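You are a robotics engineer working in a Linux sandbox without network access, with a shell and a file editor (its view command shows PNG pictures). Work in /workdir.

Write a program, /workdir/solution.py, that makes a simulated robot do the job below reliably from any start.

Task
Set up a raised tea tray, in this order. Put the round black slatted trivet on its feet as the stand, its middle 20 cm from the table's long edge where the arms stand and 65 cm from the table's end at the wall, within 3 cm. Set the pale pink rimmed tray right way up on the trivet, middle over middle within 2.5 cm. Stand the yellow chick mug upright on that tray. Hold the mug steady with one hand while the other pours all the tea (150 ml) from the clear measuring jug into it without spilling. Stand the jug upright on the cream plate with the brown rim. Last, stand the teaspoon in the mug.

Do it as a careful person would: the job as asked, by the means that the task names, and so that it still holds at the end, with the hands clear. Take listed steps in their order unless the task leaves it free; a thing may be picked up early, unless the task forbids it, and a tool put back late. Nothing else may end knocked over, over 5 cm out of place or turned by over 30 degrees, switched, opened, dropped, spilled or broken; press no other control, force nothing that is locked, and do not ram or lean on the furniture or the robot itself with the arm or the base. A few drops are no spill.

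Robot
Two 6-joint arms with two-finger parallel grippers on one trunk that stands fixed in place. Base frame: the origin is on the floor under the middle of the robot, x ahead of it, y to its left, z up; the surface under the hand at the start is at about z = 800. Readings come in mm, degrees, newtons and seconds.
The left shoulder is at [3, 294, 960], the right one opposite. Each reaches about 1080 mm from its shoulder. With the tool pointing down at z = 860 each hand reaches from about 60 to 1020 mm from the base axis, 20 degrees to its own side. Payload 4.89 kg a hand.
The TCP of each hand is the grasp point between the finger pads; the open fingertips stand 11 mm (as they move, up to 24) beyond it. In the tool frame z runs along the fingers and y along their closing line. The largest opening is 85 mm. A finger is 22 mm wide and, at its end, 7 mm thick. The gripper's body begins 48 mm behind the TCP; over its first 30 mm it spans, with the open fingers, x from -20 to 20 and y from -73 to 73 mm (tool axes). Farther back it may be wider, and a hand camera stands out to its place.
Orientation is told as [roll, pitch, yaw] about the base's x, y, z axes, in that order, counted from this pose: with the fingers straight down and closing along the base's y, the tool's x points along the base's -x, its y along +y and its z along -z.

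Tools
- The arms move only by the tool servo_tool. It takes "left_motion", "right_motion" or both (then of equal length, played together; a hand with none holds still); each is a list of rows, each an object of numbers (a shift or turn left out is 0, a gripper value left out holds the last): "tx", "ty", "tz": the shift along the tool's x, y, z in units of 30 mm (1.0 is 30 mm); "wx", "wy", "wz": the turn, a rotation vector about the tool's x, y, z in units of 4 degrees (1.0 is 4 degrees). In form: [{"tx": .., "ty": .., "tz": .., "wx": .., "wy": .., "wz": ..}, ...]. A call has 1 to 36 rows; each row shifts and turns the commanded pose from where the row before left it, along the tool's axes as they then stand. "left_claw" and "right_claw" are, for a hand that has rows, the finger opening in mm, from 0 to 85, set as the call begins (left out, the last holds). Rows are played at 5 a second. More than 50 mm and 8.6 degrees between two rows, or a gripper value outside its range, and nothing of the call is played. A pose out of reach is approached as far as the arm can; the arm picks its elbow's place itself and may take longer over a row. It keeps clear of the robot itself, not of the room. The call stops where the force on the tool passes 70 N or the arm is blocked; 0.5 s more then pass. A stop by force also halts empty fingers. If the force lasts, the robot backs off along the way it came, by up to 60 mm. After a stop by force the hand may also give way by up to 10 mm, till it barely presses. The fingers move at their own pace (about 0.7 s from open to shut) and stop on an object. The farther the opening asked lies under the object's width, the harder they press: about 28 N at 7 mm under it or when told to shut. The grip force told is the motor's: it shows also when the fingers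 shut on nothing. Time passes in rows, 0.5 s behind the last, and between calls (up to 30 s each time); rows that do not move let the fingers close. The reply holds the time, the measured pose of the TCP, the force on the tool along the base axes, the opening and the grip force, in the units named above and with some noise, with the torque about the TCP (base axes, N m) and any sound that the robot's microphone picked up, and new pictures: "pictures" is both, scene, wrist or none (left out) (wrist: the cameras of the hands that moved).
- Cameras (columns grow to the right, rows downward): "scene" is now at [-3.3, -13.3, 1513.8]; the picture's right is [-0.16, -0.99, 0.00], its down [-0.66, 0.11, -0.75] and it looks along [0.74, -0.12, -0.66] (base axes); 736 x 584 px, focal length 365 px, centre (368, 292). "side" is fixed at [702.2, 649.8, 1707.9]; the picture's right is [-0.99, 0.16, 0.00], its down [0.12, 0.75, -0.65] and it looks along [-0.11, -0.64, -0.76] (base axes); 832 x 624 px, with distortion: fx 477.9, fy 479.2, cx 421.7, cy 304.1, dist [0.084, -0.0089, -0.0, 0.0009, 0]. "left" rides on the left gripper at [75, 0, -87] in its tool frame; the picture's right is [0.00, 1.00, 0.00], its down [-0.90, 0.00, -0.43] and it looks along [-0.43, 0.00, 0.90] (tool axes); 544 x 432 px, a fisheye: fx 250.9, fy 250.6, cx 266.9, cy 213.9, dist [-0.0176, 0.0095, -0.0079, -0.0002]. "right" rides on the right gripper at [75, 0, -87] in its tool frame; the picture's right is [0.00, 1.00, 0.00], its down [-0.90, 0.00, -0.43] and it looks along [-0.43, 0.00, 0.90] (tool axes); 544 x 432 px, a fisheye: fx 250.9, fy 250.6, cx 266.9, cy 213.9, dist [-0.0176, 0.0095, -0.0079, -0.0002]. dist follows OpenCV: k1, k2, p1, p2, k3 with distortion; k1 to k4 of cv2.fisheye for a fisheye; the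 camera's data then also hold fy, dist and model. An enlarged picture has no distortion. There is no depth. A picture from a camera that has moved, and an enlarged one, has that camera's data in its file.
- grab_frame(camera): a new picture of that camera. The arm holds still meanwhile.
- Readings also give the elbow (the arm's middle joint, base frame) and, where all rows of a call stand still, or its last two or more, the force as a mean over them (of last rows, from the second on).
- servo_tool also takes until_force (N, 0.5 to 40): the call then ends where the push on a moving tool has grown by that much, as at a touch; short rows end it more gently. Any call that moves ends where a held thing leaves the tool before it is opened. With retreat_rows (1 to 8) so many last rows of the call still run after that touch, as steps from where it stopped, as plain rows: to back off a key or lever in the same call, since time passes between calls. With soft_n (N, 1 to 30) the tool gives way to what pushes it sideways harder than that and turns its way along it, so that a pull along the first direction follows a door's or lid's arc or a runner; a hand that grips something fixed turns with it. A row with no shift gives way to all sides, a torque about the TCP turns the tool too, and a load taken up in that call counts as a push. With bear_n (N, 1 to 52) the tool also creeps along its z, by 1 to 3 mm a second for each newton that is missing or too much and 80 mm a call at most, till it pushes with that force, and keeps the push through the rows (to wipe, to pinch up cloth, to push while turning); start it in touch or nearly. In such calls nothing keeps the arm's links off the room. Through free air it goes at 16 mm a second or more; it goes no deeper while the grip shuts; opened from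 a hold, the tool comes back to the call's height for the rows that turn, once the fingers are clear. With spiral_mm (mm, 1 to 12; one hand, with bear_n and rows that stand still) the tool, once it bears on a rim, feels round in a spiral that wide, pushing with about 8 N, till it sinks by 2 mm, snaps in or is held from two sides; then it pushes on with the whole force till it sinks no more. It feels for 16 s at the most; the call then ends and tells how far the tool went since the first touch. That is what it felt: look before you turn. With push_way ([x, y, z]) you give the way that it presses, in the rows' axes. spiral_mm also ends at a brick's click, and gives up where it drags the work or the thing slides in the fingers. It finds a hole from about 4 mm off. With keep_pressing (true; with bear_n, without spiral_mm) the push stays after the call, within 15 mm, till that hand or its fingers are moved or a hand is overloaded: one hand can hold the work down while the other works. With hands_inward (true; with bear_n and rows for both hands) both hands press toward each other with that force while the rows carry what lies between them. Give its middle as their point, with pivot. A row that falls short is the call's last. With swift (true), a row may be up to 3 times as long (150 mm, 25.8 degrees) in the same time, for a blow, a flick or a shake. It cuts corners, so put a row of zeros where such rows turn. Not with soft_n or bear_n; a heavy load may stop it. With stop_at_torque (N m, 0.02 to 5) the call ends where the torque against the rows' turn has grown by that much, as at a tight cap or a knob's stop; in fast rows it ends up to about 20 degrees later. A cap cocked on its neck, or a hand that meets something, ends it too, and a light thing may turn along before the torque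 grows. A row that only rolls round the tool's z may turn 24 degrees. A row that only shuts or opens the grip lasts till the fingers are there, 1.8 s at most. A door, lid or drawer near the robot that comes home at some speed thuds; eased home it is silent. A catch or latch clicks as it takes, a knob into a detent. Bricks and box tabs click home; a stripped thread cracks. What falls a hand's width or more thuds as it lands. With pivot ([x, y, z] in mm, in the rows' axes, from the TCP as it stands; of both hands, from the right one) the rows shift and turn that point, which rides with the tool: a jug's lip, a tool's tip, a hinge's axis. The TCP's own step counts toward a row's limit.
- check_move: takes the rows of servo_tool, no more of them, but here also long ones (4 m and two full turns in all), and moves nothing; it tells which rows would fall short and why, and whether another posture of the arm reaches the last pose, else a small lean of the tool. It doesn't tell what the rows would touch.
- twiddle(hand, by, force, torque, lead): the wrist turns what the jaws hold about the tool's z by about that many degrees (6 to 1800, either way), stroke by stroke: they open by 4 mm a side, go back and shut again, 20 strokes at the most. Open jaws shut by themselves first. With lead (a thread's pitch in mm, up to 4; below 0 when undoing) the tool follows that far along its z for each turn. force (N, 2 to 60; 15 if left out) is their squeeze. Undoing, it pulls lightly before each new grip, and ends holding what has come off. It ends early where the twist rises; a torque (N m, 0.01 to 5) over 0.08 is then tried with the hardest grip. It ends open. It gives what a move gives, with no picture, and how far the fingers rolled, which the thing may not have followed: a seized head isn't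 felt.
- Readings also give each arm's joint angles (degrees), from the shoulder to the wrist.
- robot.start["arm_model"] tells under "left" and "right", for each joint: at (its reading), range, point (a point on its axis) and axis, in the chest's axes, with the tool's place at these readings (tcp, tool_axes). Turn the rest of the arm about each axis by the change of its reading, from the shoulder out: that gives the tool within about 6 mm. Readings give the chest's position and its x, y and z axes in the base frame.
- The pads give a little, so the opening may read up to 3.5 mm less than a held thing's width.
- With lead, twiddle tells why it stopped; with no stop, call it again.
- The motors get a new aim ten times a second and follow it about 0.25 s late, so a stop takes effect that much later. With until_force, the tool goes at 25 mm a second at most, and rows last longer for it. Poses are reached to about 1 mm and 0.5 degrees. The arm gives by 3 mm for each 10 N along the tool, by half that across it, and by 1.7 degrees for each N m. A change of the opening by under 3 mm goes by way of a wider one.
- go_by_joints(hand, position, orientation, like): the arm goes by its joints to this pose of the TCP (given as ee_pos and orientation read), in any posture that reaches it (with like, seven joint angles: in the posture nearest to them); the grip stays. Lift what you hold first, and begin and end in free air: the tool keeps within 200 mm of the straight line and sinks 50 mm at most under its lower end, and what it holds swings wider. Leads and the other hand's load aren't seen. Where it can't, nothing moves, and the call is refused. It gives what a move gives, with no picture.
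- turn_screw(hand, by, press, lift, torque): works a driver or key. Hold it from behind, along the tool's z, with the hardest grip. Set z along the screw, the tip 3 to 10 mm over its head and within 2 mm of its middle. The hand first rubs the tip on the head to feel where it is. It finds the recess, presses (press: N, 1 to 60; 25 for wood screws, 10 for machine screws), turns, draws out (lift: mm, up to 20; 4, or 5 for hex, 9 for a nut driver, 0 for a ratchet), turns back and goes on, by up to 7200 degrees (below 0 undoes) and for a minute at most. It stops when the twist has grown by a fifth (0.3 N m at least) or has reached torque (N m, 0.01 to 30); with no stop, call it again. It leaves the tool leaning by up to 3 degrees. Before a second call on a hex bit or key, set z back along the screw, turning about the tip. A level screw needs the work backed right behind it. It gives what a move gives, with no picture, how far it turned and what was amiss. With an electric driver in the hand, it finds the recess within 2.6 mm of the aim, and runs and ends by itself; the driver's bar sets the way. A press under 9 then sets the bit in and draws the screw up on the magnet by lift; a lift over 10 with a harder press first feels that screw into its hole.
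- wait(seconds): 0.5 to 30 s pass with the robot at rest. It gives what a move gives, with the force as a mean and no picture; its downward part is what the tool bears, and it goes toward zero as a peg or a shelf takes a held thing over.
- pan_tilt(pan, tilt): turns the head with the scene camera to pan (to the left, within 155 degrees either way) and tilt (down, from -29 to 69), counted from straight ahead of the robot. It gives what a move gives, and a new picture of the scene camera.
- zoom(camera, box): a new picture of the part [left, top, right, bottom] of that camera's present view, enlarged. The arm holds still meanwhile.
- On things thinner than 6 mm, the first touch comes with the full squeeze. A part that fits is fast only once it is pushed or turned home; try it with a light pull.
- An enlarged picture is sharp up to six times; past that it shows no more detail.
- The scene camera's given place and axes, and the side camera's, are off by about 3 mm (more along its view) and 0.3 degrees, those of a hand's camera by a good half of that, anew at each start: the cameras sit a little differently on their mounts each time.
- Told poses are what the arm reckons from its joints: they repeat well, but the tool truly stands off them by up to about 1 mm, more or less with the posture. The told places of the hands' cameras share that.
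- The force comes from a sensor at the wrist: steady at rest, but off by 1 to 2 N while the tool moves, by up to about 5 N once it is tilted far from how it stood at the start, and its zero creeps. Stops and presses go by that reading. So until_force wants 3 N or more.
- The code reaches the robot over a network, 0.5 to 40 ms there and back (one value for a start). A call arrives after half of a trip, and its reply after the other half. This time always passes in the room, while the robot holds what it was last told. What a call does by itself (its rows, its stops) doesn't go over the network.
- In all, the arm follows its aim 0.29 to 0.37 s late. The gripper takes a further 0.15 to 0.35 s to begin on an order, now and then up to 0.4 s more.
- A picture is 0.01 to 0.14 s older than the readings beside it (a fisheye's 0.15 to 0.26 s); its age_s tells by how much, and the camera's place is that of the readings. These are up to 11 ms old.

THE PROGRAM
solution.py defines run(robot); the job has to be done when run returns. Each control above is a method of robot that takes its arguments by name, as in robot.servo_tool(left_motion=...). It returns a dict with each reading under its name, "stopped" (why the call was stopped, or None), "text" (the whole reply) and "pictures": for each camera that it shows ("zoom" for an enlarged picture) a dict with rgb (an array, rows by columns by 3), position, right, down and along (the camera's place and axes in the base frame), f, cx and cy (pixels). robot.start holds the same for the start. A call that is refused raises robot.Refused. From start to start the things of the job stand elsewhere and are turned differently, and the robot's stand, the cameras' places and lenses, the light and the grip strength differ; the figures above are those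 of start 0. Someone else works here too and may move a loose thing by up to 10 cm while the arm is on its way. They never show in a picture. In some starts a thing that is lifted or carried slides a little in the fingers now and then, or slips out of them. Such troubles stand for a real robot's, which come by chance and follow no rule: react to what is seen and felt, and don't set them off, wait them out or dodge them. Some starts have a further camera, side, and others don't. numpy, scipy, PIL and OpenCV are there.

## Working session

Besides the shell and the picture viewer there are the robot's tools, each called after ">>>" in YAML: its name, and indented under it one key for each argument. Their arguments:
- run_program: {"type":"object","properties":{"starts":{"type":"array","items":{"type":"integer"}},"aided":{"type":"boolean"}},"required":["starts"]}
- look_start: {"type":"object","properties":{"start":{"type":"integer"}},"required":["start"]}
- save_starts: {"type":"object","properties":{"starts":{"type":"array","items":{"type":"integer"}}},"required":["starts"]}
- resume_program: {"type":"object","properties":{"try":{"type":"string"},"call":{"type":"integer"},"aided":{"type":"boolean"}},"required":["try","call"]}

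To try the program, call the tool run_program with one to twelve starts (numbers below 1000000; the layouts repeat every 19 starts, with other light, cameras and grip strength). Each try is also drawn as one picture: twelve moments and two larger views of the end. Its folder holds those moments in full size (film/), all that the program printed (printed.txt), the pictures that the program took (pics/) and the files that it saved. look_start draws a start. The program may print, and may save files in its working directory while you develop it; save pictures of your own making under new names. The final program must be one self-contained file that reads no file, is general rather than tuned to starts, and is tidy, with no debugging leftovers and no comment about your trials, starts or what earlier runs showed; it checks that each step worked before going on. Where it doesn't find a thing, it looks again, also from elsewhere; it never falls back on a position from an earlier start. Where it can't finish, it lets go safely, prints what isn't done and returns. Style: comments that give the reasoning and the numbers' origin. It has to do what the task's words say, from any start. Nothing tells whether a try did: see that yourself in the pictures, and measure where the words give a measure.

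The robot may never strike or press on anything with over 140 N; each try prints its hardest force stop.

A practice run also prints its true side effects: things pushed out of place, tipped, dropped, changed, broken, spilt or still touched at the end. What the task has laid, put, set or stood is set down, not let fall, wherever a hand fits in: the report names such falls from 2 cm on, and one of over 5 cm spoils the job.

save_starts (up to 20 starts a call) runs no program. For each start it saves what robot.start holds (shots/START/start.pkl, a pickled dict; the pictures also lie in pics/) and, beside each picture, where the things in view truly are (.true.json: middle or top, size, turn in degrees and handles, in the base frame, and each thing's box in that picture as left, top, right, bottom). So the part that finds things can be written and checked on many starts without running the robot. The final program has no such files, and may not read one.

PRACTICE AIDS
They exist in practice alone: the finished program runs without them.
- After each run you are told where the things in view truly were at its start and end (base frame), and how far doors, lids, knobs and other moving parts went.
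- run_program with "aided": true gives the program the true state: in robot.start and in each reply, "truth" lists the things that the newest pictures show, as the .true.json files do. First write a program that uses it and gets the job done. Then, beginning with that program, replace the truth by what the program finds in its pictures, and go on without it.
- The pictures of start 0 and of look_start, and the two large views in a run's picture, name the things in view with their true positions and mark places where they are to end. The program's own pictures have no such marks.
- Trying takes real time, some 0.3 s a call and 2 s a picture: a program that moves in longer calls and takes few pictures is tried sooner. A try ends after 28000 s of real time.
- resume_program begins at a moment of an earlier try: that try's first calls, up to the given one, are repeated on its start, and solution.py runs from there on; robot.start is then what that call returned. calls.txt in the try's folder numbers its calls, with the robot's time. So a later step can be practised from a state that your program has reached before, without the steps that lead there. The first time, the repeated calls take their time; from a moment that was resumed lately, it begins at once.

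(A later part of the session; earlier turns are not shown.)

```bash
cd /workdir && ls && wc -l src/*.py && cat build.py && cat src/a_geometry.py
```

```text
__pycache__
build.py
cache.py
close0.pkl
close1.pkl
data.py
dev.py
edit.py
ev.py
f1.txt
f2.txt
fake.py
fakelib.py
fk.sh
good_v1.py
held.py
jugs.txt
kin.py
lib.py
mont.py
movers.py
o1.txt
o2.txt
pics
runs
shots
showrun.py
solution.py
src
src_old
start0
t10.py
t11.py
t12.py
t13.py
t14.py
t15.py
t16.py
t17.py
t18.py
t19.py
t20.py
t21.py
t22.py
t23.py
t24.py
t25.py
t26.py
t27.py
t28.py
t29.py
t6.py
t7.py
t8.py
t9.py
t_overlay.py
tools_truth.py
truthpose.py
view
  264 src/a_geometry.py
  133 src/b_room.py
  213 src/c_arms.py
  319 src/d_vision.py
  255 src/e_plans.py
  426 src/f_job.py
   46 src/x_stub_eyes.py
   88 src/z_dev.py
 1744 total
import sys
def build(parts,out,strip=False):
    s=''.join(open('/workdir/src/'+p).read() for p in parts)
    if strip: s=''.join(l for l in s.splitlines(True) if not l.rstrip().endswith('# DEV'))
    open(out,'w').write(s)
if __name__=='__main__':
    base=['a_geometry.py','b_room.py','c_arms.py'];rest=['e_plans.py','f_job.py']
    build(base+['d_vision.py']+rest,'/workdir/lib.py');build(base+rest,'/workdir/fakelib.py')
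    mode=sys.argv[1] if sys.argv[1:] else ''
    if mode=='dev': build(base+['d_vision.py']+rest+['z_dev.py'],'/workdir/solution.py')
    if mode=='final': build(base+['d_vision.py']+rest,'/workdir/solution.py',True)
"""Set up a raised tea tray: trivet, tray, mug, tea, jug on its plate, spoon in the mug.

The head camera finds the table and the things on it; a hand's camera measures each thing again
just before it is touched. Every move is first checked against a simple model of the room, and
every step is checked afterwards and done again if it did not work.

Lengths are in mm, angles in degrees and forces in N. A pose is a 4 x 4 matrix in the base frame.
A thing's frame has its origin in the middle of its underside, with z up.
"""
import warnings
from collections import Counter, namedtuple
from contextlib import contextmanager
from itertools import chain, islice, product

import cv2
import numpy as np
from scipy.ndimage import maximum_filter1d, uniform_filter1d
from scipy.optimize import linprog
from scipy.spatial.transform import Rotation

# A level tool is the singular case of roll, pitch and yaw; the angles given for it are still right.
warnings.filterwarnings("ignore", message="Gimbal lock")


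class Trouble(Exception):
    """An attempt did not work; the message says why."""


# ------------------------------------------------------------------------------------ geometry

UP = np.array([0.0, 0.0, 1.0])
TOOL_DOWN = np.diag([-1.0, 1.0, -1.0])  # the tool's axes at roll = pitch = yaw = 0
TABLE_Z = 800.0


def first(option):
    """Options are tuples that begin with their cost or score."""
    return option[0]


def norm(v):
    return np.linalg.norm(v, axis=-1)


def unit(v):
    v = np.asarray(v, float)
    return v / np.maximum(norm(v), 1e-9)[..., None]


def grid(*axes):
    """All combinations of the values given for each axis."""
    return [np.ravel(axis) for axis in np.meshgrid(*[np.asarray(a, float) for a in axes], indexing="ij")]


def way(heading):
    """The level unit vector(s) of this heading."""
    a = np.radians(heading)
    return np.stack([np.cos(a), np.sin(a), 0.0 * a], -1)


def heading_of(v):
    return np.degrees(np.arctan2(v[..., 1], v[..., 0]))


def wrapped(angle):
    return (angle + 180.0) % 360.0 - 180.0


def at(x=0.0, y=0.0, z=0.0):
    """The pure shift(s) by x, y, z."""
    shift = np.stack(np.broadcast_arrays(x, y, z), -1)
    poses = np.tile(np.eye(4), shift.shape[:-1] + (1, 1))
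    poses[..., :3, 3] = shift
    return poses


def spin(axis, angle):
    """The pure turn(s) about the axis "x", "y" or "z"."""
    a = np.radians(angle)
    i, j = {"x": (1, 2), "y": (2, 0), "z": (0, 1)}[axis]
    poses = at(0.0 * a)
    poses[..., i, i] = poses[..., j, j] = np.cos(a)
    poses[..., j, i], poses[..., i, j] = np.sin(a), -np.sin(a)
    return poses


def placed(x, y, z, yaw):
    """The pose(s) of an upright thing."""
    return at(x, y, z) @ spin("z", yaw)


def aim(heading, lean=0.0, flip=False):
    """A tool whose fingers lean from straight down toward the heading and close across it.

    The hand's camera is then behind and under the fingers, or above them with flip.
    """
    return spin("z", heading) @ spin("y", 180.0 - lean) @ spin("z", 180.0 * flip)


def inv(pose):
    return np.linalg.inv(pose)


def place_of(pose):
    return pose[..., :3, 3]


def yaw_of(pose):
    return heading_of(pose[..., :3, 0])


def level_distance(a, b):
    return norm((place_of(a) - place_of(b))[..., :2])


def raised(pose, height):
    return at(z=height) @ pose


def backed(pose, length):
    """The tool drawn back along its fingers."""
    return pose @ at(z=-np.asarray(length, float))


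def carried(pose, points):
    """Points given in the frame(s) of pose, in the base frame."""
    return points @ np.swapaxes(pose[..., :3, :3], -1, -2) + pose[..., None, :3, 3]


def angle_between(a, b):
    trace = (a[..., :3, :3] * b[..., :3, :3]).sum((-1, -2))
    return np.degrees(np.arccos(np.clip((trace - 1) / 2, -1, 1)))


def between(a, b, share):
    """The pose(s) that share of the straight way from pose a to pose b."""
    share = np.asarray(share, float)[..., None]
    turn = Rotation.from_matrix(a[:3, :3].T @ b[:3, :3]).as_rotvec()
    poses = at(*np.moveaxis(place_of(a) + share * (place_of(b) - place_of(a)), -1, 0))
    poses[..., :3, :3] = a[:3, :3] @ Rotation.from_rotvec(share * turn).as_matrix()
    return poses


def line(*corners, step=12.0):
    """Poses along straight legs through the corners, at most step mm and 4 degrees apart."""
    legs = [corners[0][None]]
    for a, b in zip(corners, corners[1:]):
        count = int(max(norm(place_of(b) - place_of(a)) / step, angle_between(a, b) / 4.0)) + 1
        legs.append(between(a, b, np.arange(1, count + 1) / count))
    return np.concatenate(legs)


def ring(radius, z, count):
    return radius * way(np.arange(count) * 360.0 / count) + z * UP


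def balls(points, radius):
    """Rows of x, y, z, radius: the shape in which arms and loads are checked for room."""
    points = np.asarray(points, float)
    return np.concatenate([points, np.broadcast_to(radius, points.shape[:-1])[..., None]], -1)


def balls_at(pose, shape):
    return balls(carried(pose, shape[:, :3]), shape[:, 3])


# ------------------------------------------------------------------------------------ the arms

# Lengths and joint ranges as robot.start["arm_model"] gives them, without the fixed third joint.
HANDS = ("left", "right")
SIDE = {"left": 1.0, "right": -1.0}
UPPER_ARM, FOREARM, WRIST_SIDE, WRIST_LINK, TOOL_LENGTH = 425.0, 392.0, 134.0, 100.0, 242.0
JOINT_LOW = np.array([-170.0, -95.0, 2.0, -66.0, -170.0, -175.0])
JOINT_HIGH = np.array([170.0, 112.0, 164.0, 273.0, 170.0, 175.0])
CAMERA_IN_TOOL = at(75.0, 0.0, -87.0) @ spin("y", -25.5)  # its z is the line of sight


def other(hand):
    return HANDS[hand == "left"]


def arm_base(hand):
    return np.array([60.0, 420.0 * SIDE[hand], 960.0])


def joints_for(poses, hand, posture):
    """Joint angles for tool poses, and how many degrees they keep from limits (< 0: no reach).

    Posture +1 is the one of the start, for a hand that points down; -1 has the wrist turned
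    over, which keeps it off the table when the hand is level. The fifth joint has that sign.
    """
    side, x, z = SIDE[hand], poses[..., :3, 0], poses[..., :3, 2]
    wrist = place_of(poses) - TOOL_LENGTH * z - arm_base(hand)
    offset = WRIST_SIDE / np.maximum(norm(wrist[..., :2]), WRIST_SIDE)
    swing = heading_of(wrist) + side * np.degrees(np.arcsin(offset))
    ahead, across = way(swing), way(swing + 90.0)
    bend = posture * np.arccos(np.clip(-side * (z * across).sum(-1), -1, 1))
    pitch = np.arctan2(-(z * ahead).sum(-1), -z[..., 2]) + (posture < 0) * np.pi
    link = np.cos(pitch)[..., None] * ahead - np.sin(pitch)[..., None] * UP
    end = wrist - WRIST_LINK * link
    out, up = (end * ahead).sum(-1), end[..., 2]
    cosine = (out ** 2 + up ** 2 - UPPER_ARM ** 2 - FOREARM ** 2) / (2 * UPPER_ARM * FOREARM)
    elbow = np.arccos(np.clip(cosine, -1, 1))
    shoulder = np.arctan2(out, up) - np.arctan2(FOREARM * np.sin(elbow),
                                                UPPER_ARM + FOREARM * np.cos(elbow))
    roll = -side * np.arctan2((np.cross(x, link) * z).sum(-1), -(link * x).sum(-1))
    q = np.degrees(np.stack([-side * np.radians(swing), shoulder, elbow,
                             shoulder + elbow - pitch, bend, roll], -1))
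    q[..., 3] = wrapped(q[..., 3] - 103.5) + 103.5  # about the middle of its range
    spare = np.minimum(q - JOINT_LOW, JOINT_HIGH - q).min(-1) - 5.0
    # A stretched elbow, a straight wrist and a wrist over the base axis are singular.
    singular = np.minimum.reduce([q[..., 2] - 18.0, 72.0 - np.abs(np.abs(q[..., 4]) - 90.0),
                                  100.0 * (0.75 - offset)])
    return q, np.minimum(spare, singular)


def arm_at(q, hand):
    """The tool pose(s) at these joint angles, and the arm's links as balls."""
    side, q = SIDE[hand], np.asarray(q, float)
    ahead, across = way(-side * q[..., 0]), way(90.0 - side * q[..., 0])
    inward = -side * across

    def pointing(angle):
        return np.sin(angle) * ahead + np.cos(angle) * UP

    _, shoulder, elbow, first, bend, roll = np.moveaxis(np.radians(q)[..., None], -2, 0)
    pitch = shoulder + elbow - first
    link = pointing(pitch + np.pi / 2)
    z = np.cos(bend) * inward - np.sin(bend) * pointing(pitch)
    x = -np.cos(roll) * link + np.sin(side * roll) * np.cross(z, link)
    base = arm_base(hand) + 0.0 * ahead
    knee = base + UPPER_ARM * pointing(shoulder)
    end = knee + FOREARM * pointing(shoulder + elbow)
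    corner = end + WRIST_SIDE * inward
    wrist = corner + WRIST_LINK * link
    pose = at(*np.moveaxis(wrist + TOOL_LENGTH * z, -1, 0))
    pose[..., :3, :3] = np.stack([x, np.cross(z, x), z], -1)
    # From, to, radius, number of balls: the housings and tubes as they measure in the pictures.
    tubes = [(base + 138 * inward, knee + 138 * inward, 62, 7),
             (knee + 170 * inward, knee, 68, 3), (knee, end, 48, 8),
             (end - 20 * inward, corner, 47, 4), (corner - 25 * link, wrist, 47, 4),
             (wrist - 20 * z, wrist + 135 * z, 45, 5)]
    links = [balls(np.moveaxis(np.linspace(a, b, n), 0, -2), r) for a, b, r, n in tubes]
    return pose, np.concatenate(links, -2)


def fingertip(gap):
    """How far the fingertips stand beyond the TCP; they swing forward as they close."""
    return np.interp(gap, [20.0, 55.0, 85.0], [24.0, 20.0, 11.0])


def finger_shape(gap):
    tip, pad = fingertip(gap), gap / 2
    one = np.array([[-5, pad + 4, tip - 6, 6], [5, pad + 4, tip - 6, 6],
                    [0, pad + 6, tip - 21, 12], [0, pad + 13, tip - 42, 15]])
    return np.concatenate([one, one * [1, -1, 1, 1]])


def palm_shape(gap):
    """The gripper behind its fingers: knuckles, body and camera."""
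    knuckle = np.array([[0, 32 + 0.3 * gap, -46, 17], [0, 40 + 0.18 * gap, -68, 20],
                        [0, 32, -90, 24]])
    body = np.array([[0, 0, -74, 28], [78, 0, -103, 30], [48, 0, -112, 22]])
    return np.concatenate([knuckle, knuckle * [1, -1, 1, 1], body])
```

```bash
cd /workdir && cat src/b_room.py src/c_arms.py
```

```text
# ------------------------------------------------------------------------------------ the room

# The things' measures. The x axis runs along the tray's length, toward the handle of the mug
# and of the jug, and toward the bowl of the spoon.
TRIVET_RADIUS, TRIVET_HEIGHT = 90.0, 18.0
TRAY_HALF_LENGTH, TRAY_HALF_WIDTH, TRAY_HEIGHT, TRAY_FLOOR = 145.0, 102.5, 20.0, 3.0
MUG_RIM, MUG_HEIGHT, MUG_FLOOR, MUG_BEAK_AT = 42.0, 114.0, 4.0, 77.4
JUG_RIM, JUG_HEIGHT, JUG_LIP = 60.0, 145.0, 71.0
PLATE_RADIUS, PLATE_HEIGHT, PLATE_FLOOR = 85.0, 18.0, 5.0
SPOON_HALF_LENGTH = 70.0
TABLE_DEPTH, TABLE_LENGTH = 620.0, 1528.0
# What a thing may rest on but the table: up to how far off its middle along x and y, and how high.
SUPPORTS = {"tray": ("trivet", 70, 70, TRIVET_HEIGHT), "mug": ("tray", 120, 80, TRAY_FLOOR),
            "jug": ("plate", 50, 50, PLATE_FLOOR), "spoon": ("tray", 125, 85, TRAY_FLOOR)}

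# As an obstacle a thing is a few upright prisms with rounded corners:
# x, y, half length, half width, radius round that rectangle, bottom, top.
PRISMS = {
    "trivet": [(0, 0, 0, 0, TRIVET_RADIUS, 0, TRIVET_HEIGHT)],
    "tray": [(0, 0, TRAY_HALF_LENGTH - 15, TRAY_HALF_WIDTH - 15, 15, 0, TRAY_HEIGHT)],
    "mug": [(0, 0, 0, 0, 55, 0, MUG_HEIGHT), (68, 0, 10, 0, 9, 20, 102), (13, 59, 0, 0, 14, 35, 80)],
    "jug": [(0, 0, 0, 0, JUG_RIM, 0, JUG_HEIGHT), (-58, 0, 0, 0, 13, 115, JUG_HEIGHT),
            (77, 0, 14, 0, 12, 32, 138)],
    "plate": [(0, 0, 0, 0, PLATE_RADIUS, 0, PLATE_HEIGHT)],
    "spoon": [(-20, 0, 45, 0, 5, 0, 14), (47, 0, 9, 0, 15, 0, 14)],
}
# What belongs to the room and is kept clear of, counted from the table's near corner at the wall.
FURNITURE = [
    (1000, 764, 1000, 764, 0, -800, 0),  # the two tables
    (0, -500, 3000, 500, 0, -800, 2000),  # the wall
    (523, 178, 0, 0, 56, 312, 355),  # the lamp: its head, the bend of its neck, its stem, its foot
    (548, 110, 0, 22, 25, 250, 355),
    (590, 65, 12, 12, 32, 0, 320),
    (600, 74, 0, 0, 72, 0, 25),
    (1220, 764, 600, 764, 0, 0, 90),  # the cooking things on the rear table, higher by the stove
    (1250, 350, 600, 350, 0, 0, 220),
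    (70, 1440, 0, 0, 70, 0, 240),  # the kitchen roll
    (215, 1200, 0, 128, 14, 0, 30),  # the skimmer's handle and head, and the tongs
    (217, 1360, 0, 0, 60, 0, 30),
    (340, 1310, 35, 135, 15, 0, 30),
]
# The robot's own beam, arm bases and head post, counted from the floor under its middle.
TRUNK = [(20, 0, 130, 560, 0, 0, 800), (-60, 0, 0, 0, 60, 0, 1620)]
# As a load a thing is a set of balls.
LOADS = {
    "tray": balls([(x, y, 10) for x in np.linspace(-135, 135, 7) for y in np.linspace(-93, 93, 5)], 10),
    "mug": np.vstack([balls(ring(32, 14, 6), 14),
                      [(0, 0, 55, 55), (70, 0, 42, 18), (70, 0, 82, 18), (13, 59, 57, 15)]]),
    "jug": np.vstack([balls(ring(36, 16, 8), 16), balls(ring(40, 70, 8), 16),
                      balls(ring(44, 129, 8), 16), [(-63, 0, 138, 8), (92, 0, 45, 14)]]),
    "spoon": balls([(x, 0, 7) for x in np.linspace(-63, 63, 6)], 7),
}


def prisms_at(pose, prisms):
    """Prisms given in the frame of an upright pose, with the heading of their length added."""
    prisms = np.array(prisms, float)
    prisms[:, :2] = carried(pose, prisms[:, :3] * [1, 1, 0])[:, :2]
    prisms[:, 5:] += pose[2, 3]
    return np.column_stack([prisms, np.full(len(prisms), yaw_of(pose))])


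def distance_to_prisms(shape, prisms):
    """The least distance from a set of balls to the prisms; below 0 where they overlap."""
    px, py, half_x, half_y, radius, bottom, top, yaw = prisms.T
    x, y, z, size = np.moveaxis(shape, -1, 0)[..., None]
    c, s = np.cos(np.radians(yaw)), np.sin(np.radians(yaw))
    dx = np.abs(c * (x - px) + s * (y - py)) - half_x
    dy = np.abs(c * (y - py) - s * (x - px)) - half_y
    beside = np.hypot(np.maximum(dx, 0), np.maximum(dy, 0)) + np.minimum(np.maximum(dx, dy), 0) - radius
    over = np.maximum(z - top, bottom - z)
    apart = np.hypot(np.maximum(beside, 0), np.maximum(over, 0)) + np.minimum(np.maximum(beside, over), 0)
    return (apart - size).min((-1, -2))


def distance_to_balls(shape, others):
    a, b = shape[..., :3], others[:, :3]
    squared = (a * a).sum(-1)[..., None] + (b * b).sum(-1) - 2 * a @ b.T
    return (np.sqrt(np.maximum(squared, 0)) - shape[..., 3:] - others[:, 3]).min((-1, -2))


class Room:
    """What has been seen so far: the table and the things of the job."""

    def __init__(self):
        self.corner = None  # pose of the table's near corner at the wall, x into the table
        self.things = {}
        self.jug_emptied = False

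    def on_table(self, x, y, yaw=0.0):
        """The pose(s) x from the table's long edge and y from its end at the wall."""
        return self.corner @ placed(x, y, 0.0, yaw)

    def over_table(self, points):
        """Tell which points are over the near table."""
        x, y, _ = np.moveaxis(carried(inv(self.corner), points), -1, 0)
        return (x > 10.0) & (x < TABLE_DEPTH) & (y > 10.0) & (y < TABLE_LENGTH)

    def support(self, name, point):
        """What a thing at this point rests on, and the pose in which it does."""
        bearer, half_x, half_y, floor = SUPPORTS.get(name, (None, 0, 0, 0))
        if bearer in self.things:
            x, y, _ = carried(inv(self.things[bearer]), point[None])[0]
            if abs(x) < half_x and abs(y) < half_y:
                return bearer, at(point[0], point[1], self.things[bearer][2, 3] + floor)
        return "table", at(point[0], point[1], TABLE_Z)

    def at_rest(self, name, pose):
        """The pose in which a thing rests with its middle and its heading as in this pose."""
        level = placed(pose[0, 3], pose[1, 3], 0.0, yaw_of(pose))
        if name != "tray" or "trivet" not in self.things:
            return raised(level, self.support(name, place_of(pose))[1][2, 3])
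        # A tray that has slipped may lie half on the trivet. Its underside is the lowest plane,
        # at its middle, that is nowhere below the ground.
        foot = np.column_stack(grid(np.linspace(-139, 139, 29), np.linspace(-96, 96, 21), 1.0))
        on_trivet = level_distance(level @ at(*foot.T), self.things["trivet"]) < TRIVET_RADIUS
        ground = TABLE_Z + TRIVET_HEIGHT * on_trivet
        along, across, z = linprog(UP, A_ub=-foot, b_ub=-ground, bounds=(None, None)).x
        return raised(level, z) @ spin("y", -np.degrees(along)) @ spin("x", np.degrees(across))

    def prisms(self, skip=()):
        parts = [prisms_at(np.eye(4), TRUNK)]
        if self.corner is None:
            parts.append(prisms_at(at(z=TABLE_Z), [(1000, 0, 850, 2000, 0, 0, 250)]))
        else:
            parts.append(prisms_at(self.corner, FURNITURE[1:] if "table" in skip else FURNITURE))
        parts += [prisms_at(pose, PRISMS[name]) for name, pose in self.things.items() if name not in skip]
        return np.vstack(parts)

    def clearance(self, shape, skip=()):
        return distance_to_prisms(shape, self.prisms(skip))


# ------------------------------------------------------------------------------------ moving

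AMPLE = 30.0  # room beyond this many mm makes a pose no better
WIDE_OPEN = 85.0
PARK = {"left": at(300.0, 450.0, 1270.0) @ aim(0.0), "right": at(300.0, -350.0, 1270.0) @ aim(0.0)}


def arm_shape(hand, posture, tool, gap):
    links = arm_at(joints_for(tool, hand, posture)[0], hand)[1]
    return np.vstack([links, balls_at(tool, palm_shape(gap)), balls_at(tool, finger_shape(gap))])


def joint_line(*corners):
    """Joint angles along straight legs through the corners, at most 2 degrees apart."""
    legs = [np.linspace(a, b, int(np.abs(b - a).max() / 2.0) + 2)[1:] for a, b in zip(corners, corners[1:])]
    return np.concatenate([corners[0][None]] + legs)


def paced(path, step, turn):
    """The path cut into calls of at most 36 poses, each speeding up and slowing down gently."""
    effort = np.maximum(norm(np.diff(place_of(path), axis=0)) / step, angle_between(path[:-1], path[1:]) / turn)
    reached = np.concatenate([[0.0], np.cumsum(effort + 1e-9)])
    calls = int(reached[-1] / 33.0) + 1
    count = int(np.ceil(reached[-1] / calls)) + 2
    speed = np.minimum(1.0, np.minimum(np.arange(count) + 1, count - np.arange(count)) / 3.0)
    for call in range(calls):
        marks = (call + np.cumsum(speed) / speed.sum()) * reached[-1] / calls
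        index = np.interp(marks, reached, np.arange(len(path)))
        legs = np.minimum(index.astype(int), len(path) - 2)
        yield [between(path[i], path[i + 1], share) for i, share in zip(legs, index - legs)]


def rows_for(start, poses):
    """The rows of servo_tool that lead through the poses: units of 30 mm and 4 degrees."""
    rows = []
    for pose in poses:
        change, start = inv(start) @ pose, pose
        turn = Rotation.from_matrix(change[:3, :3]).as_rotvec(degrees=True)
        values = np.concatenate([place_of(change) / 30.0, turn / 4.0])
        rows.append(dict(zip(("tx", "ty", "tz", "wx", "wy", "wz"), values.tolist())))
    return rows


class Arms:
    """Moves the arms, and tells whether the room leaves space for a pose."""

    def __init__(self, robot, room):
        self.robot, self.room, self.readings = robot, room, robot.start
        # Rows count from the pose last commanded, which under load is not quite the one measured.
        self.aimed = {hand: self.tool(hand) for hand in HANDS}
        self.gripping = {hand: None for hand in HANDS}  # the grip that a hand has made
        self.holding = {hand: None for hand in HANDS}  # (name, the tool's pose in the thing's frame)
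        self.supposed = {}

    def tool(self, hand):
        pose = at(*self.readings[hand + "_ee_pos"])
        turn = Rotation.from_euler("xyz", self.readings[hand + "_orientation"], degrees=True)
        pose[:3, :3] = turn.as_matrix() @ TOOL_DOWN
        return pose

    def joints(self, hand):
        return np.delete(self.readings[hand + "_joint angles"], 2)

    def posture(self, hand):
        return np.sign(self.joints(hand)[4])

    def gap(self, hand):
        return self.readings[hand + "_finger_gap"]

    def shape(self, hand):
        """The arm and its gripper as they stand, as balls."""
        return arm_shape(hand, self.posture(hand), self.tool(hand), self.gap(hand))

    def planned_shape(self, hand):
        """The arm as it will stand while the other one works: parked, unless it grips something."""
        if hand in self.supposed:
            return self.supposed[hand]
        return self.shape(hand) if self.gripping[hand] else arm_shape(hand, 1, PARK[hand], WIDE_OPEN)

    @contextmanager
    def imagined(self, hand, shape):
        """Plan for the other arm as if this one stood like that."""
        self.supposed[hand] = shape
        try:
            yield
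        finally:
            del self.supposed[hand]

    def spare(self, hand, posture, poses, gap, touching=()):
        """The room to spare at these tool poses in mm, up to AMPLE; below 0 where there is none.

        touching names what the gripper is meant to come close to. A degree left to a joint's
        limit counts as 2 mm. The margins cover the errors of the models and of the pictures.
        """
        q, free = joints_for(poses, hand, posture)
        spare = np.atleast_1d(np.minimum(2.0 * free, AMPLE))
        q, poses, flat = q.reshape(-1, 6), poses.reshape(-1, 4, 4), spare.reshape(-1)
        neighbour = np.vstack([self.planned_shape(other(hand)), balls([arm_base(other(hand))], 90.0)])
        reachable = np.flatnonzero(flat > -15.0)
        for i in np.array_split(reachable, len(reachable) // 400 + 1):
            links = arm_at(q[i], hand)[1]
            palm, fingers = balls_at(poses[i], palm_shape(gap)), balls_at(poses[i], finger_shape(gap))
            flat[i] = np.minimum.reduce([
                flat[i], self.room.clearance(links) - 12.0,
                self.room.clearance(palm, set(touching) - {"table"}) - 5.0,
                2.0 * self.room.clearance(fingers, touching) - 4.0,
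                distance_to_balls(np.concatenate([links, palm, fingers], -2), neighbour) - 15.0,
                # The arm's own gripper against its upper arm and forearm, the first 16 balls.
                (norm(palm[:, :, None, :3] - links[:, None, :16, :3]) - palm[:, :, None, 3]
                 - links[:, None, :16, 3]).min((1, 2))])
        return flat.reshape(np.shape(free))

    def path_spare(self, hand, posture, path, gap, touching=()):
        """The least room along a path; none if a joint would have to jump."""
        if np.abs(np.diff(joints_for(path, hand, posture)[0], axis=0)).max() > 30.0:
            return -AMPLE
        return self.spare(hand, posture, path, gap, touching).min()

    def play(self, hand, poses, claw=None, **options):
        """One call of servo_tool. Tells whether it ended at a touch that until_force asked for."""
        if claw is not None:
            options[hand + "_claw"] = claw
        options[hand + "_motion"] = rows_for(self.aimed[hand], poses)
        self.readings = self.robot.servo_tool(**options)
        stopped = self.readings["stopped"]
        short = norm(place_of(self.tool(hand)) - place_of(poses[-1])) > 12.0
        self.aimed[hand] = self.tool(hand) if stopped or short else poses[-1]
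        if stopped and "until_force" in options and "as much as was asked" in stopped:
            return True
        if stopped or short:
            raise Trouble(f"the {hand} arm stopped: {stopped or 'it fell short of its aim'}")
        return False

    def follow(self, hand, path, step=40.0, turn=7.0, claw=None, **options):
        """Follow a path at step mm and turn degrees a row at most. Tells whether it met a touch."""
        path = np.concatenate([self.aimed[hand][None], path])
        return any(self.play(hand, poses, claw, **options) for poses in paced(path, step, turn))

    def go(self, hand, *corners, **options):
        return self.follow(hand, line(self.aimed[hand], *corners), **options)

    def feel(self, hand, goal, force=4.0):
        """Creep straight toward the goal till something is touched. Tells whether it was."""
        return self.go(hand, goal, step=4.0, until_force=force)

    def set_fingers(self, hand, opening):
        # Eight rows are 1.6 s: the gripper's delay of up to 0.75 s and its 0.7 s of travel.
        self.play(hand, [self.aimed[hand]] * 8, opening)

    def weigh(self, hand):
        """The downward force on a hand at rest; it is told as a mean over rows that stand still."""
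        self.play(hand, [self.aimed[hand]] * 6)
        return -self.readings[hand + "_force"][2]

    def route(self, hand, goal):
        """A free way by the joints to the goal, in the arm's present posture."""
        posture, start = self.posture(hand), self.aimed[hand]
        ends = joints_for(np.stack([start, goal]), hand, posture)[0]
        over = joints_for(raised(np.stack([start, goal]), 90.0), hand, posture)[0]
        load = self.holding[hand]
        gap, touching = (self.gap(hand), (load[0],)) if load else (WIDE_OPEN, ())

        def room_along(path):
            spare = self.spare(hand, posture, path, gap, touching)
            if load:
                shape = balls_at(path @ inv(load[1]), LOADS[load[0]])
                spare = np.minimum(spare, self.room.clearance(shape, touching) - 10.0)
            # Keep further off on the way than at its ends, where there may be little choice.
            from_ends = np.minimum(norm(place_of(path) - place_of(start)), norm(place_of(path) - place_of(goal)))
            return spare - np.minimum(min(spare[0], spare[-1], 0.0) - 2.0 + from_ends / 10.0, 10.0)

        scatter = np.random.default_rng(0).normal(size=(150, 6)) * [20, 20, 25, 35, 20, 20]
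        detours = ends.mean(0) + [0, -10, 0, 0, 0, 0] + scatter[np.argsort(norm(scatter))]
        detours = detours[np.sign(detours[:, 4]) == posture]
        options = [[], [over[1]], [over[0]], list(over)] + [[q] for q in detours] + [
            [over[0], q, over[1]] for q in detours]
        with self.imagined(other(hand), self.shape(other(hand))):
            for stops in options:
                path = arm_at(joint_line(ends[0], *stops, ends[1]), hand)[0]
                if room_along(path).min() >= 0:
                    return path
        raise Trouble(f"the {hand} arm finds no free way")

    def travel(self, hand, goal, posture=None):
        """Go round whatever is in the way, the other hand parked. An empty hand opens as it goes."""
        if goal is not PARK[hand]:
            self.park(other(hand))
        if posture not in (None, self.posture(hand)):
            self.turn_wrist_over(hand, posture)
        if self.holding[hand]:
            self.follow(hand, self.route(hand, goal), step=25.0, turn=5.0)
        else:
            self.follow(hand, self.route(hand, goal), claw=WIDE_OPEN)

    def turn_wrist_over(self, hand, posture):
        """Change the posture, high over the table: rows can't lead through the straight wrist."""
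        before, after = (np.array([-5.0, -15.0, 100.0, 40.0, 28.0 * sign, 0.0]) for sign in (-posture, posture))
        self.follow(hand, self.route(hand, arm_at(before, hand)[0]), claw=WIDE_OPEN)
        goal = arm_at(after, hand)[0]
        turn = Rotation.from_matrix(goal[:3, :3] @ TOOL_DOWN).as_euler("xyz", degrees=True)
        self.readings = self.robot.go_by_joints(hand=hand, position=place_of(goal).tolist(),
                                                orientation=turn.tolist(), like=np.insert(after, 2, 0.0).tolist())
        self.aimed[hand] = self.tool(hand)
        if self.posture(hand) != posture:
            raise Trouble(f"the {hand} wrist did not turn over")

    def park(self, *hands):
        """Take the hands that are free up and back, out of the head camera's view of the table."""
        for hand in hands:
            if not self.gripping[hand] and norm(place_of(self.aimed[hand]) - place_of(PARK[hand])) > 5.0:
                self.travel(hand, PARK[hand], 1)
```

```bash
cd /workdir && cat src/d_vision.py
```

```text
# ------------------------------------------------------------------------------------ seeing

# A tint is a set of weights on the logarithms of red, green and blue. Only its difference between
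# neighbouring spots is used, so a camera's gain and colour cast drop out. The scales make the
# step at a thing's edge several units, and that of grain or a soft shadow less than one.
DARK = np.array([-1.0, -1.0, -1.0]) * 2.5
RED = np.array([1.0, -1.0, 0.0]) * 25.0
YELLOW = np.array([0.5, 0.5, -1.0]) * 8.0
GREEN = np.array([0.0, 1.0, 0.0])
UNSEEN = 0.15  # the score of a stretch of outline that doesn't show; a bare table scores 0

# A thing is known by the outlines of its convex parts: the points that span a part, the tint that
# it has more of than what is behind it, how far in from its edge it has that, and the part's say.
Part = namedtuple("Part", "points tint depth weight clear", defaults=[False])
# Its looks: the parts, and how many of the first of them are round; the tint, place and radius of
# the blob that it is first sought as; the first steps of a fit in mm and degrees (0 if it is all
# round); and the score from which a fit is believed, about midway between a true and a chance one.
Looks = namedtuple("Looks", "parts round tint blob radius step turn enough")


def lathe(*profile):
    """The points of a round body from its (radius, height) profile."""
    return np.concatenate([ring(radius, z, 48) for radius, z in profile])


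def slab(half_length, half_width, corner, z):
    """The points of a level rectangle with rounded corners."""
    points = carried(spin("z", 5.0), ring(corner, z, 36))
    return points + np.sign(points) * [half_length - corner, half_width - corner, 0.0]


def bar(half_width, *corners):
    """The points of a shape in the x, z plane that reaches so far to either side of it."""
    return np.array([(x, y, z) for x, z in corners for y in (-half_width, half_width)], float)


MUG_PARTS = [  # body, handle, beak
    Part(lathe((38, 0), (51, 14), (53.5, 28), (50.5, 48), (MUG_RIM, MUG_HEIGHT)), YELLOW, 20, 3),
    Part(bar(8, (48, 27), (66, 29), (81, 45), (85, 68), (80, 90), (68, 98), (46, 96)),
         0.7 * DARK + 0.2 * RED, 3, 2),
    Part(carried(spin("z", MUG_BEAK_AT), np.vstack([bar(11, (54, 38), (54, 57)),
                                                    bar(5, (71, 46), (71, 54))])), 0.3 * RED, 5, 0.7)]
JUG_PARTS = [  # body, the spout's tip, the handle's top and its leg
    Part(np.vstack([lathe((51.5, 0), (59, JUG_HEIGHT)), bar(1, (-72, JUG_HEIGHT))]),
         1.5 * DARK, 20, 3, True),
    Part(np.vstack([bar(15, (-61, JUG_HEIGHT)), bar(2, (-JUG_LIP, JUG_HEIGHT))]),
         3.0 * DARK, 3, 1.5, True),
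    Part(bar(10.8, (60, 128), (60, 138), (92, 138), (98, 130)), 2.5 * DARK, 1, 1, True),
    Part(bar(10.5, (92, 32), (101, 32), (92, 125), (101, 125)), 2.5 * DARK, 1, 1, True)]
TEA_IN_JUG = Part(lathe((48.5, 3), (48.5, 22)), 0.4 * RED, 20, 2)
SPOON_PARTS = [  # bowl, handle
    Part(carried(at(46.5) @ spin("y", -7.0), lathe((14.5, 8), (9, 0)) * [1.6, 1, 1]), DARK, 3, 3),
    Part(np.vstack([bar(4.5, (-68, 5), (-45, 8)), bar(1.5, (20, 8))]), DARK, 2, 2)]
TRIVET_RING = Part(lathe((89, 9), (TRIVET_RADIUS, 16)), 0.3 * DARK, 4, 1)
TRAY_SHELL = Part(np.vstack([slab(144.5, 102, 24, TRAY_HEIGHT), slab(139, 96, 18, 0)]), RED, 20, 1)
PLATE_RIM = Part(lathe((PLATE_RADIUS, 16)), RED + YELLOW, 2.5, 1)
LOOKS = {
    "trivet": Looks([TRIVET_RING], 1, DARK, (0, 0, 14), 90, 5, 0, 0.4),
    "tray": Looks([TRAY_SHELL], 0, RED, (0, 0, 10), 120, 10, 6, 0.45),
    "mug": Looks(MUG_PARTS, 1, YELLOW, (0, 0, 80), 70, 6, 10, 0.36),
    "jug": Looks([TEA_IN_JUG] + JUG_PARTS, 2, RED, (0, 0, 15), 70, 5, 10, 0.28),
    "empty jug": Looks(JUG_PARTS, 1, DARK, (0, 0, 60), 70, 5, 10, 0.28),
    "plate": Looks([PLATE_RIM], 1, YELLOW, (0, 0, 10), 100, 4, 0, 0.5),
    "spoon": Looks(SPOON_PARTS, 0, DARK, (46.5, 0, 5), 18, 3, 3, 0.38),
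}


def capped(step):
    """Steps of a tint brought into -1 to 1, so that a few stark edges don't outweigh the rest."""
    return step / (1.0 + np.abs(step))


def outline(points, eye, count=48):
    """Spots along the outline of a convex body as the eye sees it, and the outward way at each."""
    rays = unit(points - eye)
    sight = unit(rays.mean(0))
    flat = rays @ np.linalg.svd(sight[None])[2][1:].T / (rays @ sight)[:, None]
    starts = cv2.convexHull(np.float32(1e3 * flat), returnPoints=False).ravel()
    ends = np.roll(starts, -1)
    reached = np.r_[0.0, np.cumsum(norm(rays[ends] - rays[starts]) + 1e-9)]
    index = np.interp((np.arange(count) + 0.5) / count * reached[-1], reached, range(len(reached)))
    leg = index.astype(int)
    along = (points[ends] - points[starts])[leg]
    spots = points[starts][leg] + (index - leg)[:, None] * along
    outward = unit(np.cross(along, spots - eye))
    return spots, outward * np.sign((outward * (spots - points.mean(0))).sum())


def plane_grid(pose, xs, ys):
    """The points at these x (rows) and y (columns) in the x, y plane of a pose."""
    return carried(pose, np.stack(np.broadcast_arrays(xs[:, None], ys, 0.0), -1))


class Picture:
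    """One camera's picture, without what the robot's own arms (given as balls) hide."""

    def __init__(self, camera, arms):
        self.camera, self.eye = camera, np.asarray(camera["position"], float)
        self.axes = np.array([camera["right"], camera["down"], camera["along"]], float)
        self.fisheye = camera.get("model") == "fisheye"
        # The 12 grey levels added keep the grain on black things from counting as contrast.
        self.logs = np.log(np.float32(camera["rgb"]) + 12.0)
        # A clear thing darkens the table behind it, but tells nothing in front of what is black.
        light = self.logs.mean(-1)
        self.white = np.percentile(light, 80)
        self.black = cv2.dilate(np.uint8(light < self.white - 1.0), np.ones((7, 7), np.uint8)) > 0
        rows, columns = light.shape
        off = np.dstack(np.meshgrid(np.arange(2, columns, 4) - camera["cx"],
                                    np.arange(2, rows, 4) - camera["cy"])) / camera["f"]
        angle = norm(off) if self.fisheye else np.arctan(norm(off))
        rays = np.dstack([np.sin(angle)[..., None] * unit(off), np.cos(angle)]) @ self.axes
        toward = arms[:, :3] - self.eye
        sizes = (arms[:, 3] + 2.0) / norm(toward)
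        apart = sizes < 0.85  # all but the balls that stand for the camera's own housing
        hidden = (rays @ unit(toward[apart]).T > np.sqrt(1.0 - sizes[apart] ** 2)).any(-1)
        if self.fisheye:  # the lens's black surround, and the palm along the bottom
            hidden |= (angle > 1.05) | (off[..., 1] > 0.53)
        self.hidden = cv2.resize(np.uint8(hidden), (columns, rows), interpolation=cv2.INTER_NEAREST) > 0

    def pixels(self, points):
        camera = self.camera
        x, y, z = np.moveaxis(np.float32(points - self.eye) @ np.float32(self.axes.T), -1, 0)
        if self.fisheye:
            off = np.hypot(x, y) + 1e-6
            angle = np.minimum(np.arctan2(off, z), 1.3)
            scale = angle * np.polyval(np.float32([*camera["dist"][::-1], 1.0]), angle ** 2) / off
        else:
            scale = 1.0 / np.maximum(z, 1.0)
        return (np.float32(camera["cx"] + camera["f"] * scale * x),
                np.float32(camera["cy"] + camera.get("fy", camera["f"]) * scale * y))

    def pixel_size(self, point):
        """How many mm a pixel covers at that point."""
        return norm(point - self.eye) / self.camera["f"]

    def sample(self, points, tint, blur, clear=False):
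        """The tint at these points of the room, blurred by so many mm; NaN where it is hidden."""
        sigma = np.clip(blur / self.pixel_size(points.reshape(-1, 3).mean(0)), 0.5, 12.0)
        image = cv2.GaussianBlur(self.logs @ np.float32(tint), (0, 0), float(sigma))
        image[self.hidden | (clear & self.black)] = np.nan
        u, v = self.pixels(points.reshape(-1, points.shape[-2], 3))
        values = [cv2.remap(image, u[i:i + 30000], v[i:i + 30000], cv2.INTER_LINEAR, borderValue=np.nan)
                  for i in range(0, len(u), 30000)]  # remap takes no more rows at once
        return np.concatenate(values).reshape(points.shape[:-1])

    def match(self, parts, poses, shifts, span):
        """How well the parts' outlines fit, from -1 to 1, for each pose with each shift.

        The tint is compared span mm inside and outside each spot of an outline.
        """
        total = 0.0
        for part in parts:
            outlines = [outline(points, self.eye) for points in carried(poses, part.points)]
            spots, outward = np.swapaxes(outlines, 0, 1)
            pairs = np.stack([spots - min(span, part.depth) * outward, spots + span * outward])
            inside, outside = self.sample(pairs[:, :, None] + shifts[:, None], part.tint,
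                                          0.4 * span, part.clear)
            total += part.weight * np.nan_to_num(capped(inside - outside), nan=UNSEEN).mean(-1)
        return total / sum(part.weight for part in parts)

    def fit(self, looks, pose, reach, swing, step=None):
        """The score and the pose of the best fit within reach mm and swing degrees of a pose.

        The thing slides on its underside and turns about its blob. Each round halves the steps.
        """
        step, blob = step or looks.step, at(*looks.blob)
        turn = looks.turn * step / looks.step
        finest = 1.5 * max(self.pixel_size(place_of(pose @ blob)), 1.0)
        while step > 0.3:
            offsets = step * np.arange(-(reach // step), reach // step + 1)
            angles = turn * np.arange(-(swing // turn), swing // turn + 1) if turn else np.zeros(1)
            shifts = np.column_stack(grid(offsets, offsets)) @ pose[:3, :2].T
            poses = pose @ blob @ spin("z", angles) @ inv(blob)
            scores = self.match(looks.parts, poses, shifts, max(step, finest))
            i, j = np.unravel_index(scores.argmax(), scores.shape)
            pose = at(*shifts[j]) @ poses[i]
            reach, swing, step, turn = 1.1 * step, 1.1 * turn, step / 2.0, turn / 2.0
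        return scores.max(), pose

    def seek(self, looks, pose):
        """The best fit about a roughly known place, turned any way. Round parts need no turning."""
        if not looks.round:
            return self.fit(looks, pose, 0.6 * looks.radius, 180.0)
        body = looks._replace(parts=looks.parts[:looks.round], turn=0)
        return self.fit(looks, self.fit(body, pose, looks.radius, 0.0)[1], looks.step, 180.0)

    def blobs(self, looks, spots):
        """The places of the blobs of a thing's tint on a grid of spots, the most marked first."""
        pitch = norm(spots[0, 1] - spots[0, 0])
        plan = np.ma.masked_invalid(self.sample(spots, looks.tint, pitch / 2, looks.parts[0].clear))
        seen = np.float32(~np.ma.getmaskarray(plan))
        plan = np.float32(capped(0.5 * (plan - np.ma.median(plan))).filled(0.0))
        core, around = (cv2.GaussianBlur(plan, (0, 0), sigma)
                        / (cv2.GaussianBlur(seen, (0, 0), sigma) + 1e-6)
                        for sigma in looks.radius / pitch * np.array([0.5, 1.0]))
        marked = (core - around) * seen
        peaks = (marked > 0) & (marked == cv2.dilate(marked, np.ones((7, 7), np.uint8)))
        return spots[peaks][np.argsort(-marked[peaks])]

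    def table_corner(self, guess, reach):
        """The table's near corner at the wall within reach mm of a guess, or None.

        The long edge is a sharp step from the white top to something darker. Things may overhang
        and break it, but only at the wall does it end for good.
        """
        def steps(frame, across, along):
            dark = self.sample(plane_grid(frame, across, along), DARK, 1.0)
            white = dark[4:] < DARK.sum() * (self.white - 0.35)  # at most a third darker
            return capped(0.5 * (dark[:-4] - dark[4:])) * white

        across, edges = np.arange(-reach, reach, 2.0), []
        for frame in guess @ spin("z", np.arange(-5.0, 5.1, 0.25)):
            scores = np.nan_to_num(steps(frame, across, np.arange(0.0, 1000.0, 8.0))).mean(1)
            scores = uniform_filter1d(scores, 3)
            edges.append((scores.max(), frame @ at(across[scores.argmax() + 2])))
        edge, frame = max(edges, key=first)
        along = np.arange(-reach, reach, 2.0)
        profile = steps(frame, np.arange(-8.0, 9.0, 4.0), along)[0]
        ahead = np.convolve(np.nan_to_num(profile), np.ones(15) / 15.0, "valid")  # over 30 mm
        start = np.argmax(ahead > 0.42)  # the edge gives about 0.7, a shadow on the wall 0.25
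        self.dbg = edge, ahead[:max(start - 20, 1)].max(), ahead[start + 12]  # DEV
        if edge < 0.12 or start < 20 or np.isnan(profile[start - 20:start + 15]).any():
            return None
        # The crease at the wall is shaded, so the step sets in 4 mm from it.
        return frame @ at(y=along[start + np.argmax(profile[start:] > 0.3)] - 4.0)


class Eyes:
    """Takes pictures and finds the things of the job in them."""

    def __init__(self, robot, arms, room):
        self.robot, self.arms, self.room = robot, arms, room

    def picture(self, reply, camera):
        return Picture(reply["pictures"][camera], np.vstack([self.arms.shape(h) for h in HANDS]))

    def from_hand(self, hand):
        return self.picture(self.robot.grab_frame(camera=hand), hand)

    def from_head(self, point, radius=None):
        """Turn the head to the point, and enlarge what is within the radius if one is given."""
        toward = point - self.robot.start["pictures"]["scene"]["position"]
        tilt = np.degrees(np.arctan2(-toward[2], norm(toward[:2])))
        reply = self.robot.pan_tilt(pan=float(heading_of(toward)), tilt=float(min(tilt, 68.0)))
        wide = self.picture(reply, "scene")
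        if radius is None:
            return wide
        size = np.array(wide.hidden.shape[::-1])
        half = radius / wide.pixel_size(point) * size / size[0]
        box = np.clip(np.array(wide.pixels(point)) + [-half, half], 0, size)
        return self.picture(self.robot.zoom(camera="scene", box=box.astype(int).ravel().tolist()), "zoom")

    def looks(self, name):
        return LOOKS["empty jug" if name == "jug" and self.room.jug_emptied else name]

    def plausible(self, name, picture, point):
        """Tell whether a point is on the table, and neither in nor behind another thing."""
        sight = balls(point + np.outer(np.arange(0, 200, 15), unit(picture.eye - point)), 16.0)
        skip = (name, "table", self.room.support(name, point)[0])
        return self.room.over_table(point[None])[0] and self.room.clearance(sight, skip) > 0

    def candidates(self, name, picture, point, reach):
        """Fits (score, pose) where a thing was, and at the likeliest places round the point."""
        looks, offsets = self.looks(name), np.arange(-reach, reach, 5.0)
        level = raised(self.room.support(name, point)[1], looks.blob[2])
        blobs = picture.blobs(looks, plane_grid(level, offsets, offsets))
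        blobs = islice((blob for blob in blobs if self.plausible(name, picture, blob)), 4)
        fits = [picture.seek(looks, self.room.support(name, blob)[1] @ at(-looks.blob[0]))
                for blob in blobs]
        fits = [(score, pose) for score, pose in fits
                if self.plausible(name, picture, place_of(pose @ at(*looks.blob)))]
        if name in self.room.things:
            fits.append(picture.seek(looks, self.room.things[name]))
        return fits

    def locate(self, name, picture, point, reach):
        """The score and pose of a thing within reach mm of the point; None if it doesn't show."""
        looks, fits = self.looks(name), self.candidates(name, picture, point, reach)
        if not fits:
            return None
        pose = self.room.at_rest(name, max(fits, key=first)[1])
        score, pose = picture.fit(looks, pose, 3.0 * looks.step, 2.0 * looks.turn)
        if name == "jug":  # its handle is so faint that only the finest steps are sure to find it
            score, pose = picture.fit(looks, pose, 1.5, 180.0, step=1.25)
        return (score, pose) if score >= looks.enough else None

    def recheck(self, name, picture):
        """Tell whether a thing shows where it was measured, and its pose if it shows elsewhere.

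        This is for pictures from close by, which show little of it and measure it less well.
        """
        looks, known = self.looks(name), self.room.things[name]
        score, _ = picture.fit(looks, known, 4.0, 2.0 * looks.turn / looks.step, step=2.0)
        fits = self.candidates(name, picture, place_of(known), 160.0)
        rival, pose = max((fit for fit in fits if level_distance(fit[1], known) > 12.0),
                          key=first, default=(0.0, None))
        self.dbg = score, rival  # DEV
        return (score > max(rival - 0.04, UNSEEN + 0.04),
                pose if rival > max(score + 0.04, looks.enough) else None)

    def look_into_mug(self, picture):
        """Tell from a picture from above whether there is tea in the mug, and a spoon in the tea.

        Tea is far redder than the mug's rim and has hardly any green; the spoon mirrors the mug.
        """
        mug, offsets = self.room.things["mug"], np.arange(-30.0, 31.0)
        rim = carried(mug, ring(MUG_RIM - 3.0, MUG_HEIGHT, 60))
        # The spots of the mouth through which the camera sees the tea, 85 mm further down.
        mouth = plane_grid(raised(mug, MUG_HEIGHT), offsets, offsets).reshape(-1, 3)
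        surface = mouth + (mouth - picture.eye) * 85.0 / (picture.eye[2] - mouth[0, 2])
        off_axis = norm((np.stack([mouth, surface]) - place_of(mug))[..., :2])
        mouth = mouth[(off_axis[0] < 30.0) & (off_axis[1] < 38.0)]
        red, green = (picture.sample(mouth[None], tint, 0.7)
                      - np.nanmedian(picture.sample(rim[None], tint, 0.7)) for tint in (RED, GREEN))
        tea = np.nanmedian(red) > 4.5  # tea gives 9 to 20, the bare floor 2 at most
        self.dbg = np.nanmedian(red), np.mean(green > 0.7 * np.nanmedian(green))  # DEV
        return tea, tea and np.mean(green > 0.7 * np.nanmedian(green)) > 0.04  # a spoon covers 0.1
```

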